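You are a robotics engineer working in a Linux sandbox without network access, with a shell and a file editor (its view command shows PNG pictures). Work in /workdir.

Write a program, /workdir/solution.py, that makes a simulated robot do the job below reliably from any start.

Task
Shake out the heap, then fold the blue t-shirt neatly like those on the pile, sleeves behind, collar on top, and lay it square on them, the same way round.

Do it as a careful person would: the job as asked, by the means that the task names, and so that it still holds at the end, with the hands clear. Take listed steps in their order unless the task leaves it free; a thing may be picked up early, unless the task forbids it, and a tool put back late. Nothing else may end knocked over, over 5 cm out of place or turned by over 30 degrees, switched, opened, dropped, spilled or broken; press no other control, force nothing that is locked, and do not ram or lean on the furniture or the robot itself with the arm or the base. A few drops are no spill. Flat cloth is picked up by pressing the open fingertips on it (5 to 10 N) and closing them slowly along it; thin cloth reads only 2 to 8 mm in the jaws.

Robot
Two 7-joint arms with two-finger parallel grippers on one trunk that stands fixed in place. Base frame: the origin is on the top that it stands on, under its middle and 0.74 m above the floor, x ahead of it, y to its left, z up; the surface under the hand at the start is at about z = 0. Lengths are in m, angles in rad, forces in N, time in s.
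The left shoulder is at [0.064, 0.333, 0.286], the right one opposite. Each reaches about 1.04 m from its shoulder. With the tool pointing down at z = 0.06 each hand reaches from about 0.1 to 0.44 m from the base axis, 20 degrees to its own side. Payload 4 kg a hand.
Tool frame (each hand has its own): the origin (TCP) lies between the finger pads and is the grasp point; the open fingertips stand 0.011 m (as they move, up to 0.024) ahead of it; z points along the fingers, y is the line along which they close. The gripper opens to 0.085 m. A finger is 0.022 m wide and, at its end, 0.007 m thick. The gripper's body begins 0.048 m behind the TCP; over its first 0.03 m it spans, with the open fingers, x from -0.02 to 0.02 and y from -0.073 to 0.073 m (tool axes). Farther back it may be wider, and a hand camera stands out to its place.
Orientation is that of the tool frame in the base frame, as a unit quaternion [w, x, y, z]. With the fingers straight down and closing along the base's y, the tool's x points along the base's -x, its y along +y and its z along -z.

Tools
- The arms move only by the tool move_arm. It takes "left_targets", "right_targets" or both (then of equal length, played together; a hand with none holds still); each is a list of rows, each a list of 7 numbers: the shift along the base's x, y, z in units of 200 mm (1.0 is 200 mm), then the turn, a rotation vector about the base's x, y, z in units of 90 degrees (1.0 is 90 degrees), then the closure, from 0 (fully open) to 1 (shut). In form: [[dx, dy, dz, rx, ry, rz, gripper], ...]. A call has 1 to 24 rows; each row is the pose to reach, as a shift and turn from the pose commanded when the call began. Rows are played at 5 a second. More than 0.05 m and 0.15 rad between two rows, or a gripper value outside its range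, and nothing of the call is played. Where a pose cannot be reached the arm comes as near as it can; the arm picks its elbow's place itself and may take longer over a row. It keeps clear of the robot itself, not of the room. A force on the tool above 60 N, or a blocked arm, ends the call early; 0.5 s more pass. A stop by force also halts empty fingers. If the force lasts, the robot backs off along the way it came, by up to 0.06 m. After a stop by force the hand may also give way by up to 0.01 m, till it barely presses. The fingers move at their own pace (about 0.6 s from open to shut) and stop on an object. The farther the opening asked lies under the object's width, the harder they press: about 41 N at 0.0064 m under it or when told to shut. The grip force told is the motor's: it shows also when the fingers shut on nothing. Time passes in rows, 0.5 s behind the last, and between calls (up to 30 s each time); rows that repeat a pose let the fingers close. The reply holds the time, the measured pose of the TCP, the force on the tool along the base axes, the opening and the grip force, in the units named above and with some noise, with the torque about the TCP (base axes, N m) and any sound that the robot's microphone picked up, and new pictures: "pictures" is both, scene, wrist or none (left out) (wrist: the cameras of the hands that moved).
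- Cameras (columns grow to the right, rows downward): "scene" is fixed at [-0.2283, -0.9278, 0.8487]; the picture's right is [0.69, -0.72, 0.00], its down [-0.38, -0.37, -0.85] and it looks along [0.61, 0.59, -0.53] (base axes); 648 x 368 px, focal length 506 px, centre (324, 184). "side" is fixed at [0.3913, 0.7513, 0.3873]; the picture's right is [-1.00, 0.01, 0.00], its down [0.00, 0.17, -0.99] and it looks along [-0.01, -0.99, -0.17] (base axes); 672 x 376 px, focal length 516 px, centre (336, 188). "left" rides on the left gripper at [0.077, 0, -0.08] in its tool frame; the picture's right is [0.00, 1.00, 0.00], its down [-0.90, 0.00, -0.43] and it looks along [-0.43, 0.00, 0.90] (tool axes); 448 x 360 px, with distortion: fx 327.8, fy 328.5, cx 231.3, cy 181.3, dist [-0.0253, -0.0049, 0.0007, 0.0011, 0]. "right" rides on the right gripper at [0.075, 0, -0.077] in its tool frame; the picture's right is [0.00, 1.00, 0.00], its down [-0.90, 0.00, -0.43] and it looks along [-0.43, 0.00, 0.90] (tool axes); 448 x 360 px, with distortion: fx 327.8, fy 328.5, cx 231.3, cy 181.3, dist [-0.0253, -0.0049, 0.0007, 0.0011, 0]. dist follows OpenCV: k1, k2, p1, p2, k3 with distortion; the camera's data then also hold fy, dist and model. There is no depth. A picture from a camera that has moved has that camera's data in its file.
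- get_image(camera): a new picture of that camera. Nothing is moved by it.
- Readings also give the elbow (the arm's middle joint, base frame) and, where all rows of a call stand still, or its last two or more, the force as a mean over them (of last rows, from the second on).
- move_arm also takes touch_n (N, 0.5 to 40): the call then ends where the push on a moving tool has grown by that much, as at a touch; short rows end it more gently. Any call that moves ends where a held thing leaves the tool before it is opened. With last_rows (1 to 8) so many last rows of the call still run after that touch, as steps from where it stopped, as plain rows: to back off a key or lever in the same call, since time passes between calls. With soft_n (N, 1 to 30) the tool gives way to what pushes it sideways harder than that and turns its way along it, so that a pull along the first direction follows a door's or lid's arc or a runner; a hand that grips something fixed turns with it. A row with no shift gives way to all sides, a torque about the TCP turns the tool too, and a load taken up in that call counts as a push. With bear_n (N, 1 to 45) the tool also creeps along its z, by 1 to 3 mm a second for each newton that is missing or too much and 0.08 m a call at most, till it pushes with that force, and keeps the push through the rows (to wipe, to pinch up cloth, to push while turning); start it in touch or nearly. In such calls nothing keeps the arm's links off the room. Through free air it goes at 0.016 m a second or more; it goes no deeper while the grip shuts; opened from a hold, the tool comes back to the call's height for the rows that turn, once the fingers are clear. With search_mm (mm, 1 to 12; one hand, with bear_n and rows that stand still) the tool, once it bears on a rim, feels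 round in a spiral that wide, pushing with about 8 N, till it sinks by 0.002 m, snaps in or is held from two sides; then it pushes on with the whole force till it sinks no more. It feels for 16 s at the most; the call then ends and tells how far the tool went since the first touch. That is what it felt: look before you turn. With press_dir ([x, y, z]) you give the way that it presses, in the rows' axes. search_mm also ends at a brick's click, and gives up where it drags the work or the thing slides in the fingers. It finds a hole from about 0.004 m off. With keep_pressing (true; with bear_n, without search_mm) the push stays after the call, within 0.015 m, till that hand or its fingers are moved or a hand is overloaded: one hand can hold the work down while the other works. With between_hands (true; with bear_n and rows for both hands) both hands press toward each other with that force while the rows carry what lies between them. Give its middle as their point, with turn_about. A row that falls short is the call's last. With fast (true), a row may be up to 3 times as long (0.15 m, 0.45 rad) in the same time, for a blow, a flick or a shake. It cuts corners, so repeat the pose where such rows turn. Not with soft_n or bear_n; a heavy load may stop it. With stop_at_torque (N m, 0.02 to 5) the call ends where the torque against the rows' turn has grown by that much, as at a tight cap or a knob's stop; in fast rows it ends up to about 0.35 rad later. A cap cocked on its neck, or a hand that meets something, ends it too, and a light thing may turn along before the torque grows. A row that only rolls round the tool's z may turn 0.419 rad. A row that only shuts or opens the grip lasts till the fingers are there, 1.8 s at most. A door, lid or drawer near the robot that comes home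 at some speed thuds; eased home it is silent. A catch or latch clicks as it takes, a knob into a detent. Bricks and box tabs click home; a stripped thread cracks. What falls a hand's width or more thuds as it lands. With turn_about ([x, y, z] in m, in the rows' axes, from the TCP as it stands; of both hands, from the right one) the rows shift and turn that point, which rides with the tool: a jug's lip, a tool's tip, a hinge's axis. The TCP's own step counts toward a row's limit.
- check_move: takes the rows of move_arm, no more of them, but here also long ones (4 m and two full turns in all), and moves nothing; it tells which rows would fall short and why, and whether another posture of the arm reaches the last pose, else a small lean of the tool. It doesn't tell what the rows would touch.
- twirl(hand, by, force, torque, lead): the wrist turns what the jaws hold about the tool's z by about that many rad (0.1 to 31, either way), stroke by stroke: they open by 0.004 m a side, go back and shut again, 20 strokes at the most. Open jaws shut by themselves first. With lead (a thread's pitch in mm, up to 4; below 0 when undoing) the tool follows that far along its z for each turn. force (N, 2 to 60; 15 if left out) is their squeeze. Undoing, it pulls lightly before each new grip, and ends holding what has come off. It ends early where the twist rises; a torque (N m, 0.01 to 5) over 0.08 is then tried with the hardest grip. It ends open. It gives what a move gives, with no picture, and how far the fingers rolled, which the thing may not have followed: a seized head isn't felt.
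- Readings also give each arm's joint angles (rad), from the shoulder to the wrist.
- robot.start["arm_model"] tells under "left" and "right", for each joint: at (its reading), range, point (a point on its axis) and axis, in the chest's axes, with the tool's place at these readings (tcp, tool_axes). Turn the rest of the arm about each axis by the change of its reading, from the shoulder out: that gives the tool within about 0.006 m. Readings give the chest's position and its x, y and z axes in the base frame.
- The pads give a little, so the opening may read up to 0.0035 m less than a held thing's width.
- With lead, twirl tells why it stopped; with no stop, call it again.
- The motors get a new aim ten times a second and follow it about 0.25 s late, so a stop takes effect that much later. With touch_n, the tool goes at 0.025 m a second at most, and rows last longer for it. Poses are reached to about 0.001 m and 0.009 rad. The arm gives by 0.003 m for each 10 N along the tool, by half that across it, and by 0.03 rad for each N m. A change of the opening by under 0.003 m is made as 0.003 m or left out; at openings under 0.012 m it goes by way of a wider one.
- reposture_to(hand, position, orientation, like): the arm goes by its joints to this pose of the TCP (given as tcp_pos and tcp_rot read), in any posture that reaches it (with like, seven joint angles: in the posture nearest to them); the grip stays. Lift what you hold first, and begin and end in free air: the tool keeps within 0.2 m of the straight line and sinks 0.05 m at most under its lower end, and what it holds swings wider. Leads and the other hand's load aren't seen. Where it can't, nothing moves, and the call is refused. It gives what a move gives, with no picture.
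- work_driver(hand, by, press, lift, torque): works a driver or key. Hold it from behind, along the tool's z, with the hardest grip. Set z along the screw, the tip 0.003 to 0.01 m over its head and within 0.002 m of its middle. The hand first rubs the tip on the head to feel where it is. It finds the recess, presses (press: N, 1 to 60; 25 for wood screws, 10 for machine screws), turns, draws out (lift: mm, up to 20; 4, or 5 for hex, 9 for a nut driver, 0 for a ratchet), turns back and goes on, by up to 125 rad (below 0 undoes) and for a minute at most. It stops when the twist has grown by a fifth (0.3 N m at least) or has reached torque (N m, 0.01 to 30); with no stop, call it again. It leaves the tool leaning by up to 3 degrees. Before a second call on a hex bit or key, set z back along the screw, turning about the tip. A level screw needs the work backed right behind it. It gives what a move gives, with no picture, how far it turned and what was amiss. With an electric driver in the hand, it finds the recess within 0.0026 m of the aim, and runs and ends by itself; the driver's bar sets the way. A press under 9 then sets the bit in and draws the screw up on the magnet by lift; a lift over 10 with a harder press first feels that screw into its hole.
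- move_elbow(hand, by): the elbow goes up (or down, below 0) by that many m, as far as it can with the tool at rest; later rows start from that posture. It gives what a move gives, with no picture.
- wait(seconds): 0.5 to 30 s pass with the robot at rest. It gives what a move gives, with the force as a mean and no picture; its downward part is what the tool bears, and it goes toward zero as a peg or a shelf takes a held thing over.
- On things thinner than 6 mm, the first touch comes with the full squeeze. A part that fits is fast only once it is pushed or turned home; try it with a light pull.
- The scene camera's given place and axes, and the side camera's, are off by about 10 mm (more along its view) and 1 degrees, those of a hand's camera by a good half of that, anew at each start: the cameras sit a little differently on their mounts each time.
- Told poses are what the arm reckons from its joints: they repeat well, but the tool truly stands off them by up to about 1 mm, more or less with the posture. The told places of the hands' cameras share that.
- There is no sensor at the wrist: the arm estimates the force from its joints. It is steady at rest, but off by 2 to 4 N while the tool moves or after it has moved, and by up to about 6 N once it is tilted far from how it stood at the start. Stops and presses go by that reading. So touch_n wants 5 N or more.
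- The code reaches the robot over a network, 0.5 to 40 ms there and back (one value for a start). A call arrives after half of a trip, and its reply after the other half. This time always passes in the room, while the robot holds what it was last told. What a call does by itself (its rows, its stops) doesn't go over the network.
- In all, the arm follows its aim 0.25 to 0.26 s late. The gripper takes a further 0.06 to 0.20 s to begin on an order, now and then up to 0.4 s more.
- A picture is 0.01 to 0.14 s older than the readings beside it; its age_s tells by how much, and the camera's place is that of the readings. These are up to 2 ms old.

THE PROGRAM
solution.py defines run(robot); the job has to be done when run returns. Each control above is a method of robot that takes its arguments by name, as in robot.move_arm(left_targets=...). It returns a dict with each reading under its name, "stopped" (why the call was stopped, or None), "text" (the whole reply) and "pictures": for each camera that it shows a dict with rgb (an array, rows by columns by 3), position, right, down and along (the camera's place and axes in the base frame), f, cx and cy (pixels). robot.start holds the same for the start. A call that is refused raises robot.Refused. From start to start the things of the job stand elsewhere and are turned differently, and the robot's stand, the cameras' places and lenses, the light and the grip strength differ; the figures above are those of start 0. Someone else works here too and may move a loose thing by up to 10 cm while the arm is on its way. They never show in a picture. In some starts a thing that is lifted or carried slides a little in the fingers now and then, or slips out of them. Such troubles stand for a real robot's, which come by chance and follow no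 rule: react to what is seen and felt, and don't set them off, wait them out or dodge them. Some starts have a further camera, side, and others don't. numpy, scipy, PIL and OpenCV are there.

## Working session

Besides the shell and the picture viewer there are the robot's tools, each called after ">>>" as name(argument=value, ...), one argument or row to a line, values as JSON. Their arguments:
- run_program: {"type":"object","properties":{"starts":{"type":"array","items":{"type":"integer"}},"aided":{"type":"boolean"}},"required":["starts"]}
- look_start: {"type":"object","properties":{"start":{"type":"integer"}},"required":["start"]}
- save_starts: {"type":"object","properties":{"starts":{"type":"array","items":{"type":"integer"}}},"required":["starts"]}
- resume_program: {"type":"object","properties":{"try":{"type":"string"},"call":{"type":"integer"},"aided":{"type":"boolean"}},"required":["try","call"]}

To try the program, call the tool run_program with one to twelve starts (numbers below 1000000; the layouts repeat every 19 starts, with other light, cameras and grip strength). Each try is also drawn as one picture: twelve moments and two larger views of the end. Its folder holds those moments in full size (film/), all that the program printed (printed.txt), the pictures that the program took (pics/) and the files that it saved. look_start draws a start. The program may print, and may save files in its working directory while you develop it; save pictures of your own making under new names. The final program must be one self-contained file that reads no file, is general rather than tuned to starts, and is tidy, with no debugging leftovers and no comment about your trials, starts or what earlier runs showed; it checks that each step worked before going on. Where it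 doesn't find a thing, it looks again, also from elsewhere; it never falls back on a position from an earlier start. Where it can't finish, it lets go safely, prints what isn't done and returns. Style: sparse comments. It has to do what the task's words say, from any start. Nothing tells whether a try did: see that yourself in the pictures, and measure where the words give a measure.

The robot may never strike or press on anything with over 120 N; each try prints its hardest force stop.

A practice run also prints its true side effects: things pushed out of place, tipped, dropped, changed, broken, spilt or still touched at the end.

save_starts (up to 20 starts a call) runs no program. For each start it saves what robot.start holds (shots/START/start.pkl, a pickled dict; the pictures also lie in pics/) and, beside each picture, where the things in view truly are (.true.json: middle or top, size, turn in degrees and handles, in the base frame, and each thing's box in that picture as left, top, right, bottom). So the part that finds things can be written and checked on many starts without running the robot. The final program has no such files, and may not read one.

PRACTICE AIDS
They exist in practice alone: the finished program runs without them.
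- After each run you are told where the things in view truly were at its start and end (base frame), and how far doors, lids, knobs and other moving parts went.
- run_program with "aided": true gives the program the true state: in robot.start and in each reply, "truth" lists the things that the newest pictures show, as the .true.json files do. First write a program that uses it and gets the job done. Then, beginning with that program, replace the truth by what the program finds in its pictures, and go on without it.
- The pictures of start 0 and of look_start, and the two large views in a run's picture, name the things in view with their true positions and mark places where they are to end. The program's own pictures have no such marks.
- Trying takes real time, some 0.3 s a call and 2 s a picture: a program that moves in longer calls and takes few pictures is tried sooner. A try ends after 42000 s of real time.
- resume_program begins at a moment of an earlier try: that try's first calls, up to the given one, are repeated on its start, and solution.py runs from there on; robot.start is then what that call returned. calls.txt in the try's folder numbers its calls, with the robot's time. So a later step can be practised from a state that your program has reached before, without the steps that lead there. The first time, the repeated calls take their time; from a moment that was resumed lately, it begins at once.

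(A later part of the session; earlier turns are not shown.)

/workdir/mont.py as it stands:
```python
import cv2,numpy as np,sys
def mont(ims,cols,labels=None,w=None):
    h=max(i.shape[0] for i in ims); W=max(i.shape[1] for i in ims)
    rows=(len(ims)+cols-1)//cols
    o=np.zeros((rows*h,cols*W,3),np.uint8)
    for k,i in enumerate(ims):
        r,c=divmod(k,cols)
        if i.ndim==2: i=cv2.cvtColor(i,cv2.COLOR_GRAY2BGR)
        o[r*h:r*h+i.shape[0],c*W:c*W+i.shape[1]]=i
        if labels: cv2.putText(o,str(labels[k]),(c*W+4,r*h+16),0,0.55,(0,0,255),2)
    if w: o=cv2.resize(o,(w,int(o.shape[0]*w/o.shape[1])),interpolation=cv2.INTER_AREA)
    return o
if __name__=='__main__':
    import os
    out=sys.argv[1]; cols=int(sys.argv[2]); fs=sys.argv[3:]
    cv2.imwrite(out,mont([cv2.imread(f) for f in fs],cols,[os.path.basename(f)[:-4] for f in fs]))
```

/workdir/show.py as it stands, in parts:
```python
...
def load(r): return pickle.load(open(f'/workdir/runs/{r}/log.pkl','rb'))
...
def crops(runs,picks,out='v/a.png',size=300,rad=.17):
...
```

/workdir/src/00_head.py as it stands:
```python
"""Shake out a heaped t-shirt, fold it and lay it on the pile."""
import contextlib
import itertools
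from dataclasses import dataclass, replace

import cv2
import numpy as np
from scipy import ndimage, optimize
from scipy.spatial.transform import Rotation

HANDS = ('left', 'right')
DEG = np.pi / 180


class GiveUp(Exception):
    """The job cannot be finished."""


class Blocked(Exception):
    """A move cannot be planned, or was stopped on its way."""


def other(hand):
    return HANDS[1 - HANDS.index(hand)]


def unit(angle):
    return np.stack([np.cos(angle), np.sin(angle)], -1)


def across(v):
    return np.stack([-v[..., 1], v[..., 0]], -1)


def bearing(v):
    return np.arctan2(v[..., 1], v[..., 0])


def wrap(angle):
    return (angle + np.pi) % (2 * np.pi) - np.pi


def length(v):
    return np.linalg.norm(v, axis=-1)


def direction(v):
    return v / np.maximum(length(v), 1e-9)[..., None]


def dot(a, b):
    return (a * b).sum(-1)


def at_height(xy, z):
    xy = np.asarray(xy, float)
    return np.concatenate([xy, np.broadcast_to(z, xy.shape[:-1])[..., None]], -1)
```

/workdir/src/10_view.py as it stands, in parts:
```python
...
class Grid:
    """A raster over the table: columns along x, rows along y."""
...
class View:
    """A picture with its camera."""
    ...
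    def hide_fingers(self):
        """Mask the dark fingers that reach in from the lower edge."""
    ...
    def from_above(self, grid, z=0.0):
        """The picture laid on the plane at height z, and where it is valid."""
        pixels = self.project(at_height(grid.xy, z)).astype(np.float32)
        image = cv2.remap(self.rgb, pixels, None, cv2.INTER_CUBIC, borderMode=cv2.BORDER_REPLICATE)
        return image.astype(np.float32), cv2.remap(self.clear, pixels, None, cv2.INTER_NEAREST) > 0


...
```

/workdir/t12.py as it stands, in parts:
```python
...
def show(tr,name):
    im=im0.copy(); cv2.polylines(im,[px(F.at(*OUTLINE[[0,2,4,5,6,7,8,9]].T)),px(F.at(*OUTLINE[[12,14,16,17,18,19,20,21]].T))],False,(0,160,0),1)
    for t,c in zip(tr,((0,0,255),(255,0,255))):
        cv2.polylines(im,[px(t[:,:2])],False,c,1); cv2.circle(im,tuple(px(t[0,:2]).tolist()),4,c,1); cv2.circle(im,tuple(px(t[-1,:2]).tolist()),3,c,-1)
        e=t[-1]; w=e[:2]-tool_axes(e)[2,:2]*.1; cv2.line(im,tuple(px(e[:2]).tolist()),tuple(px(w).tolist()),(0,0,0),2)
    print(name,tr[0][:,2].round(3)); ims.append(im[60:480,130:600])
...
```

View /workdir/v/a.png

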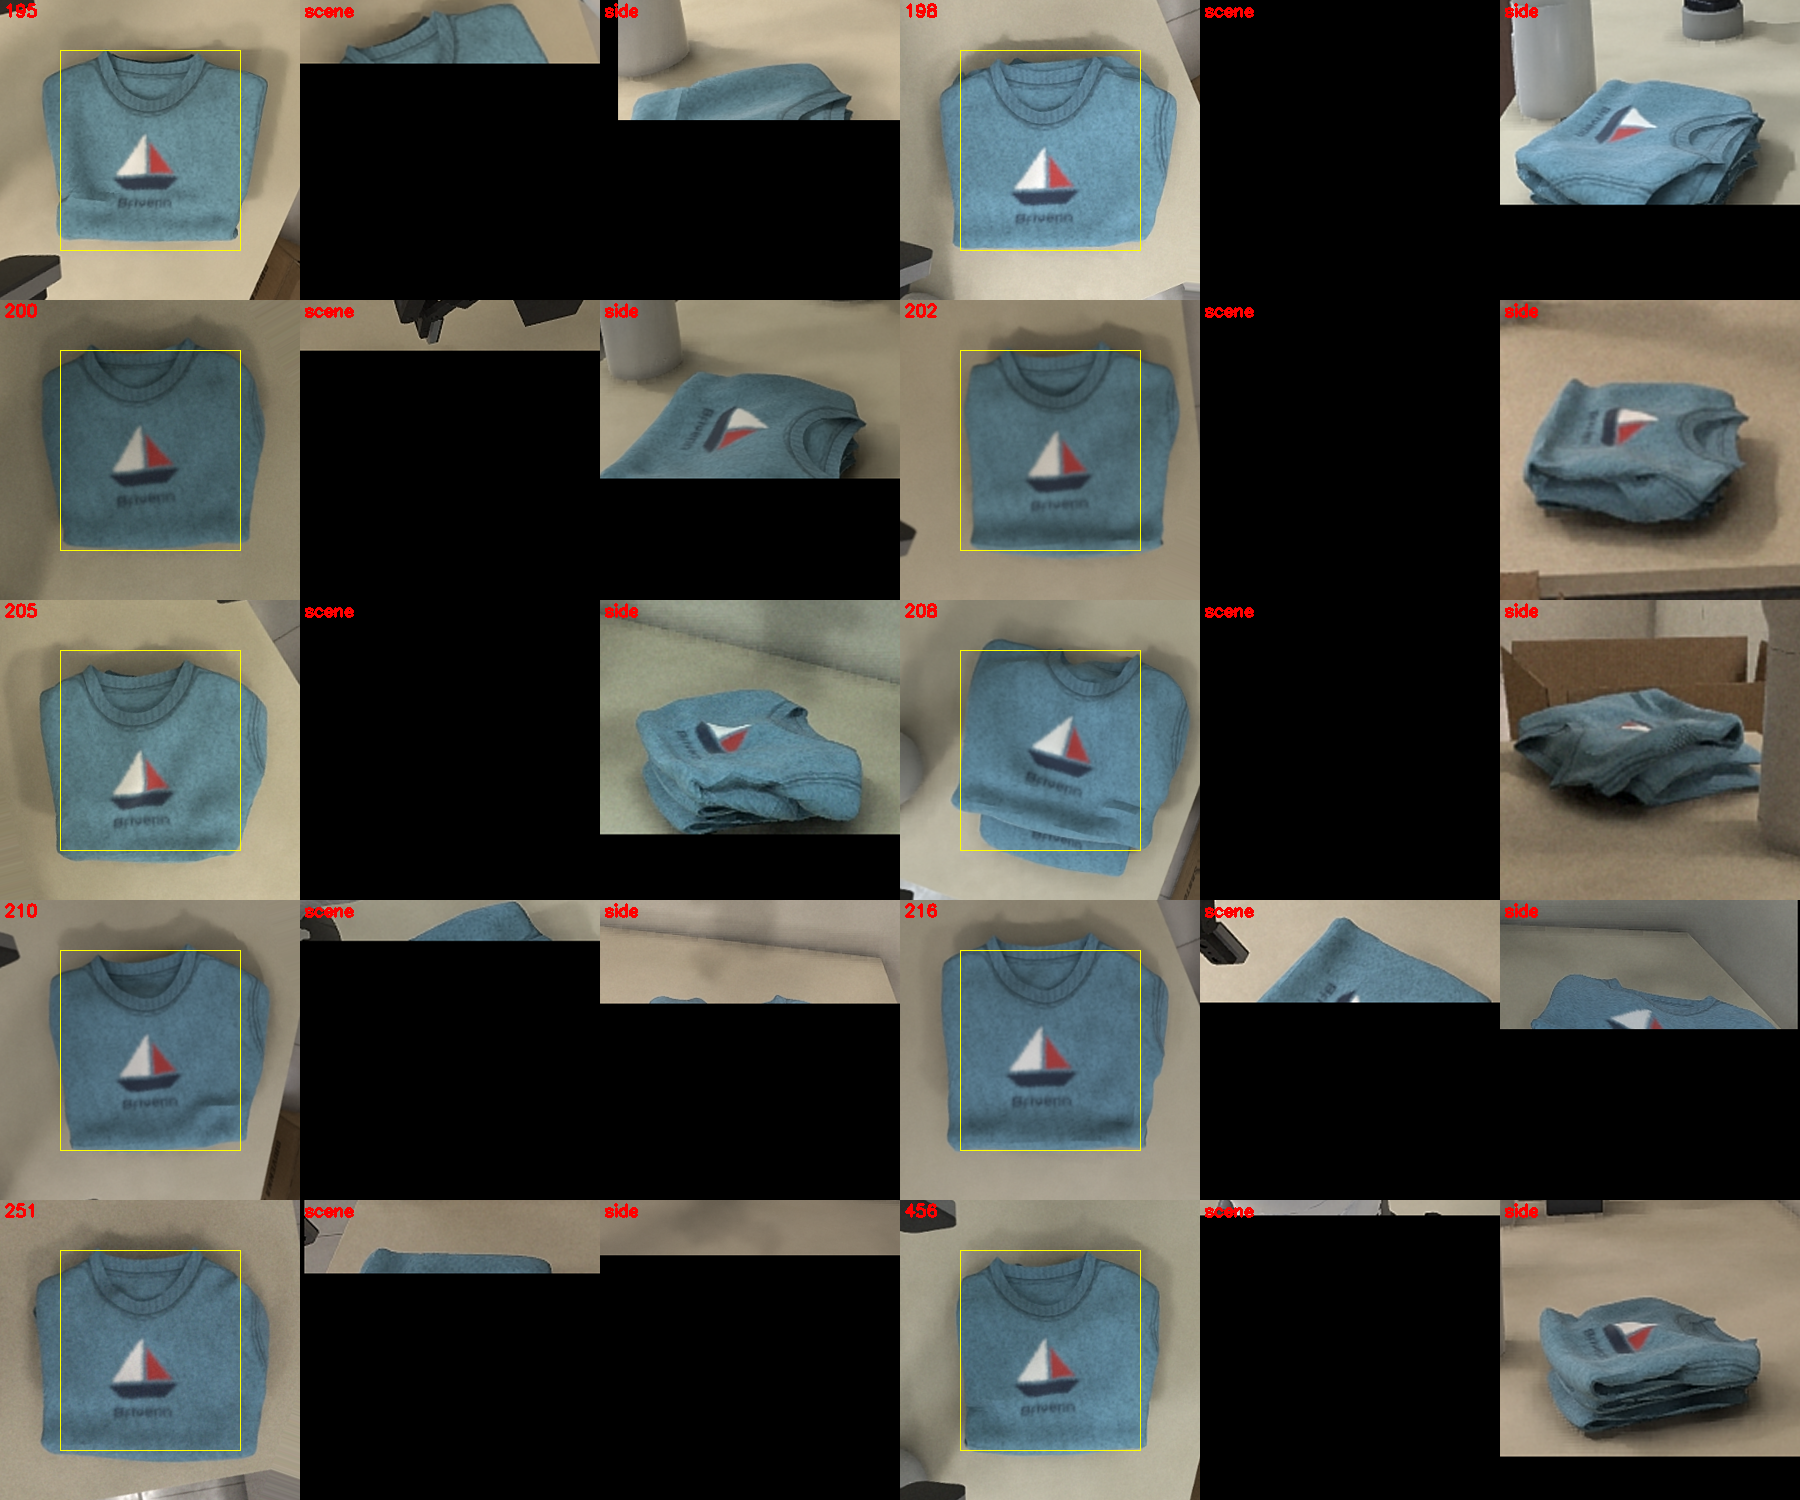

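```bash
cd /workdir && python3 - <<'E'
from show import *
A=np.array
ims=[];lab=[]
for s in (456,210,251,195,216,198,200,202,205,208):
    L=load('012_start%d'%s)
    P=[t for l in L for t in l['truth'] or [] if t['name']=='folded blue t-shirt']; p=max(P[:4],key=lambda t:t['centre'][2])
    c=A(p['centre'][:2]); ax=unit((p['yaw']+90)*DEG); M=A([-across(ax),ax])
    for l in [l for l in L if l['name']=='pile']:
        g=Grid((-.15,-.15),(.15,.15),.001); g.xy=c+g.xy@M
        v=View(l['pic']).hide_fingers()
        im,ok=v.from_above(g,.038); im[~ok]*=.5; im=np.ascontiguousarray(np.clip(im,0,255).astype('u1')[::-1,:,::-1])
        cv2.rectangle(im,(60,50),(240,250),(0,255,255),1); ims.append(im); lab.append('%d %s'%(s,((v.position-[*c,0])[:2]@M.T).round(2)))
cv2.imwrite('v/a.png',mont(ims,6,lab))
E
grep -h -B1 -A3 "HELD" runs/012_start456/log.txt | cut -c1-230 | head -12
```

```text
#28 t=47.0 move_arm r1 1.2s/45 | l [ 0.466 -0.158  0.027] F[-1  1  4] w0.0035 q[ 0.9  1.  -0.   1.1 -0.   1.   0.3] | r [ 0.517 -0.343  0.026] F[-2 -1  8] w0.0046 q[ 0.   0.7  0.1  1.8 -0.2  0.6 -1.3] 
HELD [3.5 4.6]
#29 t=51.5 move_arm r16 4.5s/179 | l [0.201 0.21  0.365] F[1 1 0] w0.0035 q[ 0.7 -0.3  0.   1.9  0.   1.5  0.9] | r [ 0.2   -0.21   0.364] F[-1 -1  2] w0.0046 q[ 0.5 -0.3 -0.1  1.9 -0.   1.5 -2.2] 
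#30 t=54.2 move_arm r5 2.7s/96 fast | l [0.2   0.21  0.364] F[ 1 -1  0] w0.0035 q[ 0.7 -0.3  0.   1.9  0.   1.5  0.9] | r [ 0.201 -0.21   0.364] F[ 0 -1 -1] w0.0038 q[ 0.5 -0.3 -0.1  1.9 -0.   1.5 -2.2] 
#33 t=56.9 move_arm r10 2.7s/102 | l [0.49  0.21  0.036] F[ 0 -1  0] w0.0035 q[ 0.4  0.7  0.2  1.9 -0.2  0.6  1.5] | r [ 0.49  -0.21   0.036] F[-2 -1  1] w0.0038 q[ 0.3  0.7 -0.   1.8 -0.   0.6 -1.8] 
--
#49 t=75.3 move_arm r1 1.6s/39 | l [0.275 0.129 0.026] F[-1  2  9] w0.0035 q[ 0.8  0.6  0.1  2.4 -0.3  0.2 -2. ] | r [ 0.287 -0.12   0.027] F[-3 -1 12] w0.0035 q[ 0.6  0.6 -0.2  2.3  0.3  0.3  0.6] 
HELD [3.5 3.5]
#50 t=78.9 move_arm r15 3.6s/79 | l [0.563 0.148 0.431] F[ 1  2 -2] w0.0035 q[ 0.5  0.6  0.4  0.6 -0.3  2.  -1.8] | r [ 0.562 -0.107  0.43 ] F[-1 -2  1] w0.0035 q[ 0.3  0.7 -0.3  0.5  0.2  1.9  1.1] 
#51 t=81.4 move_arm r5 2.5s/68 fast | l [0.563 0.148 0.431] F[0 1 1] w0.0035 q[ 0.5  0.6  0.4  0.6 -0.3  2.  -1.8] | r [ 0.562 -0.108  0.431] F[-1  0  1] w0.0035 q[ 0.3  0.7 -0.3  0.5  0.2  2.   1.1] 
#54 t=85.6 move_arm r14 4.2s/111 | l [0.187 0.145 0.036] F[1 2 1] w0.0035 q[ 1.1  0.5  0.2  2.5 -0.3  0.3 -2.2] | r [ 0.186 -0.108  0.036] F[ 1 -1  2] w0.0035 q[ 0.9  0.5 -0.1  2.5  0.4  0.2  0.1] 
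--
```

View /workdir/v/a.png

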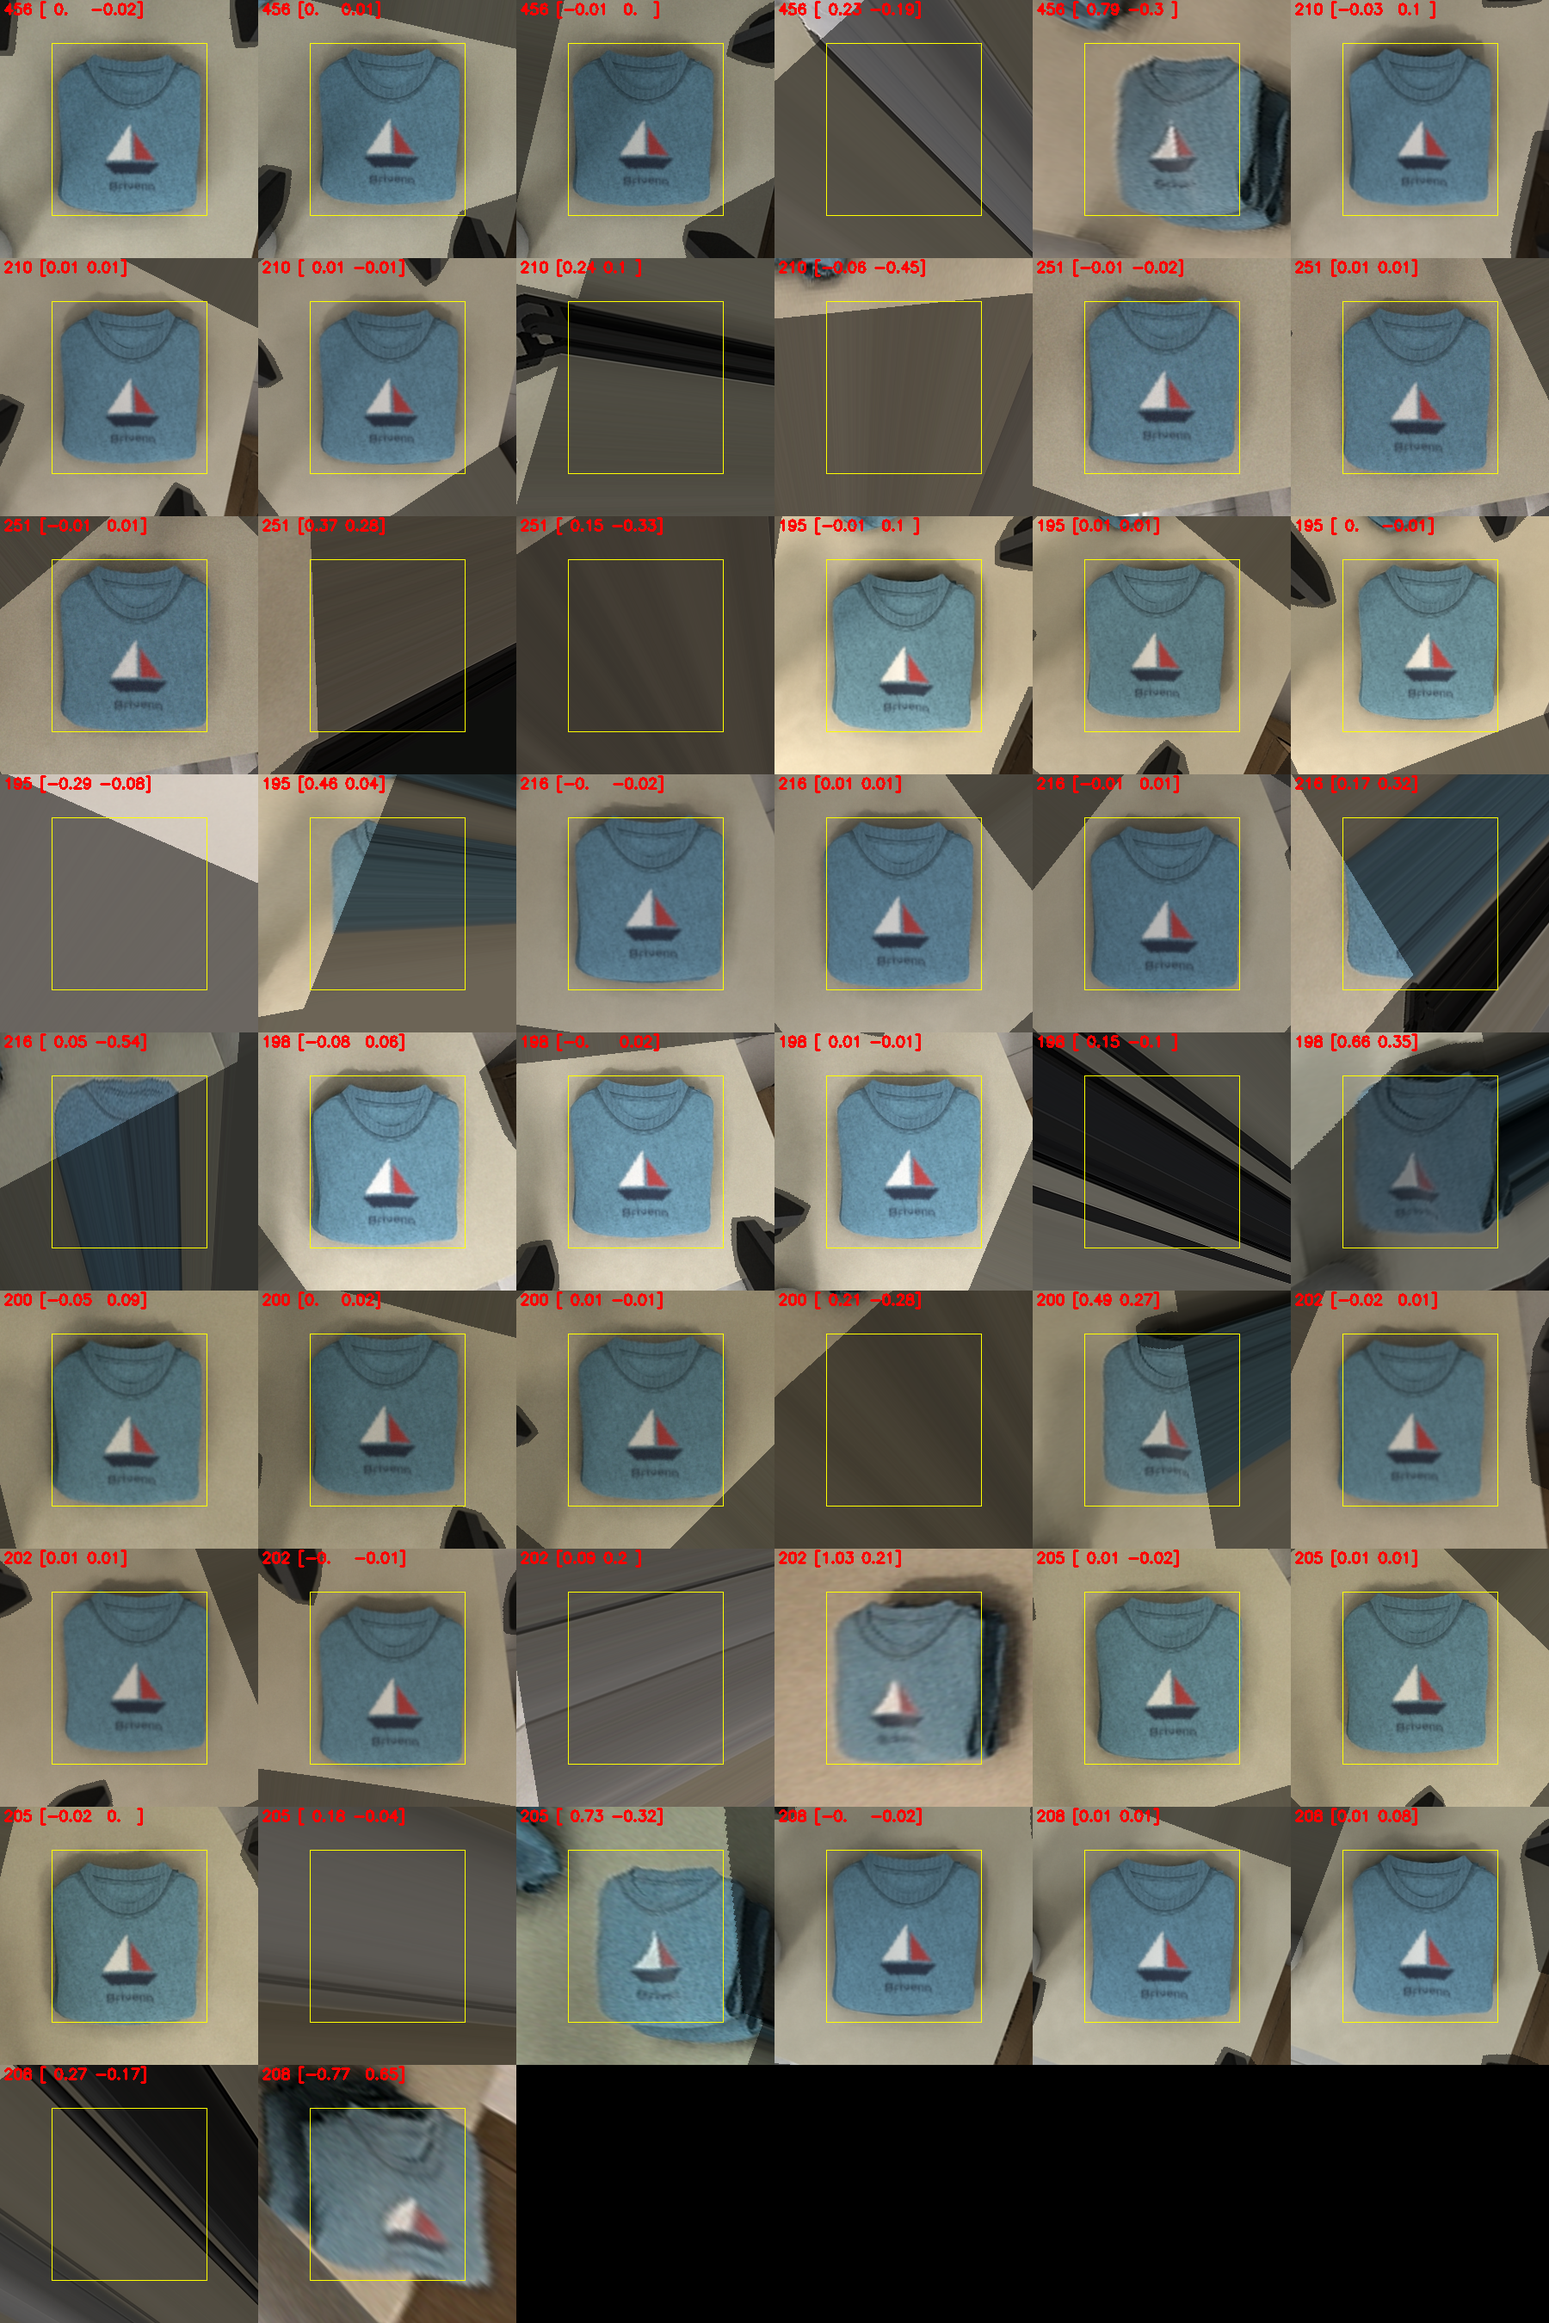

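```bash
cd /workdir && grep -n -i -A16 "^V=" e7.py | cut -c1-200; sed -n '/for k,(sg/,$p' e7.py | cut -c1-260; python3 - <<'E'
import show
show.crops(['012_start%d'%s for s in (456,202,205,216,198)],[('side1','side'),('halfup','scene'),('halfup','side'),('halfheld','scene'),('halfheld','side')],size=300,rad=.2)
E
```

```text
139:V={# face s1face hem(mode,w,v,u,lead,lean),rel   side a (f,w,h,back,lean,drag)   side b    half   carry
140- 323:(1,1,('perp',.04,.028,.125,.04,0),'spread',(.088,.04,.11,.11,0,.02),(.088,.04,.1,.11,0,0),('table',.05,0),('fold',.05,.018,0)),
141- 342:(1,-1,('perp',.05,.03,.125,.04,-20),'drop',(.088,.04,.11,.11,35,.02),(.088,.04,.09,.11,35,0),('table',.05,30),('fold',.05,.03,30)),
142- 361:(1,1,('par',.04,.018,.115,.04,0),'spread',(.088,.05,.07,.1,20,.02),(.088,.05,.06,.09,20,0),('table',.04,15),('collar',.05,.045,0)),
143- 380:(1,-1,('par',.04,.018,.115,.02,0),'drop',(.085,.04,.1,.14,0,.03),(.085,.04,.09,.13,20,0),('one',.06,20),None),
144- 193:(1,None,('perp',.05,.02,.125,.04,0),'drop',(.088,.04,.1,.13,30,.01),(.088,.04,.08,.12,30,0),('pile',.05,0),None),
145- 212:(1,None,('perp',.04,.024,.125,.06,0),'drop',(.08,.04,.12,.12,0,0),(.08,.04,.08,.1,0,0),('pile',.04,25),None),
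146- 232:(1,None,('perp',.04,.028,.125,.04,0),'spread',(.088,.04,.1,.12,15,.01),(.088,.04,.09,.11,15,0),('pile',.05,10),None),
147- 211:(1,None,('perp',.05,.03,.125,.04,0),'spread',(.085,.05,.1,.12,10,.01),(.085,.05,.09,.12,10,0),('pile',.05,10),None),
148- 197:(1,None,('par',.04,.02,.115,.04,0),'spread',(.085,.04,.09,.12,20,0),(.085,.04,.08,.11,20,0),('table',.05,20),('fold',.06,.022,20)),
149- 399:(-1,-1,('perp',.04,.028,.125,.04,0),'spread',(.078,.04,1,30,1.),(.078,.04,0,30,1.),('over',.04,20),('fold',.04,.015,20)),
150- 418:(-1,1,('perp',.05,.03,.125,.04,0),'drop',(.075,.04,1,0,1.2),(.075,.04,1,45,1.2),('over',.05,35),('fold',.07,.03,0)),
151- 437:(1,1,('par',.05,.02,.11,.04,0),'spread',(.09,.04,.13,.13,45,.03),(.09,.04,.11,.12,45,0),('table',.06,0),('collar',.04,.04,20))}
152-def main(robot):
153-    e=Exp(robot); b=e.b; P=e.P; f,face,hem,rel,sa,sb,hf,tr=V[SID]
154-    if not e.truth('folded blue t-shirt'): e.look('pile',A([.35,-.4]),.15)
155-    p=e.truth('folded blue t-shirt'); pile=A(p['centre'][:2]),unit((p['yaw']+90)*DEG)
    for k,(sg,par) in enumerate(((-1,sa),(1,sb))):
        if k and not DRY:
            t=e.truth(); c=A(t['own_corners'])[0 if f>0 else 1,:2]; n=A(t['neck'][:2])
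            ax=unit(bearing(n-c)+np.arcsin(HALF/length(n-c))); F=Frame(c-across(ax)*HALF,ax); log('F',F)
        e.fold('side%d'%k,(under if f>0 else over)(F,sg,*par)); e.look('side%d'%k,F.at(0,.19),.2,most=1)
    F,L=e.frame(F); log('F',F,L); L=LONG; mode,w,lean=hf; goal=pile[0]-pile[1]*.1
    if mode=='pile': e.fold('half',half(F,.19,goal,pile[1],w,lean,.041),.035,6,LAY)
    elif mode=='one': e.fold('half',carry(F.at(0,.19),F.axis,w,goal+pile[1]*(w/2-.008),-pile[1],.17,lean,.041,peel=0),.04,6,LAY,hands=('right',))
    else:
        if mode=='table':
            e.fold('half',half(F,.19,F.at(0,.1),F.axis,w,lean),.035,6,LAY); fold,collar=F.at(0,.1),F.at(0,.295)
        else:
            e.fold('half',half_over(F,L,w,lean),.035); fold,collar=F.at(0,L/2+.005),F.hem
        e.look('half',(fold+collar)/2,.12,heights=(.25,.3),most=1)
        if not DRY:
            i=direction(collar-fold); q=(A(e.truth()['corners'])[:,:2]-fold)@i; log('ends',q); fold,collar=fold+i*q.min(),fold+i*q.max()
        end,w,ins,lean=tr; p,q=(collar,fold) if end=='collar' else (fold,collar)
        i=direction(q-p); d=pile[1]*(1 if end=='collar' else -1)
        e.fold('carry',carry(p+i*ins,i,w,pile[0]+d*(.1-ins-w/2+.008),d,.195-ins-w/2,lean,.041),.045,6,LAY,hands=('right',))
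    e.look('end',pile[0],.12,heights=(.25,.3),most=2,least=2)
def run(robot):
    try: main(robot)
    except Exception: log(traceback.format_exc()); print('exception')
Body.move = Body.play
```

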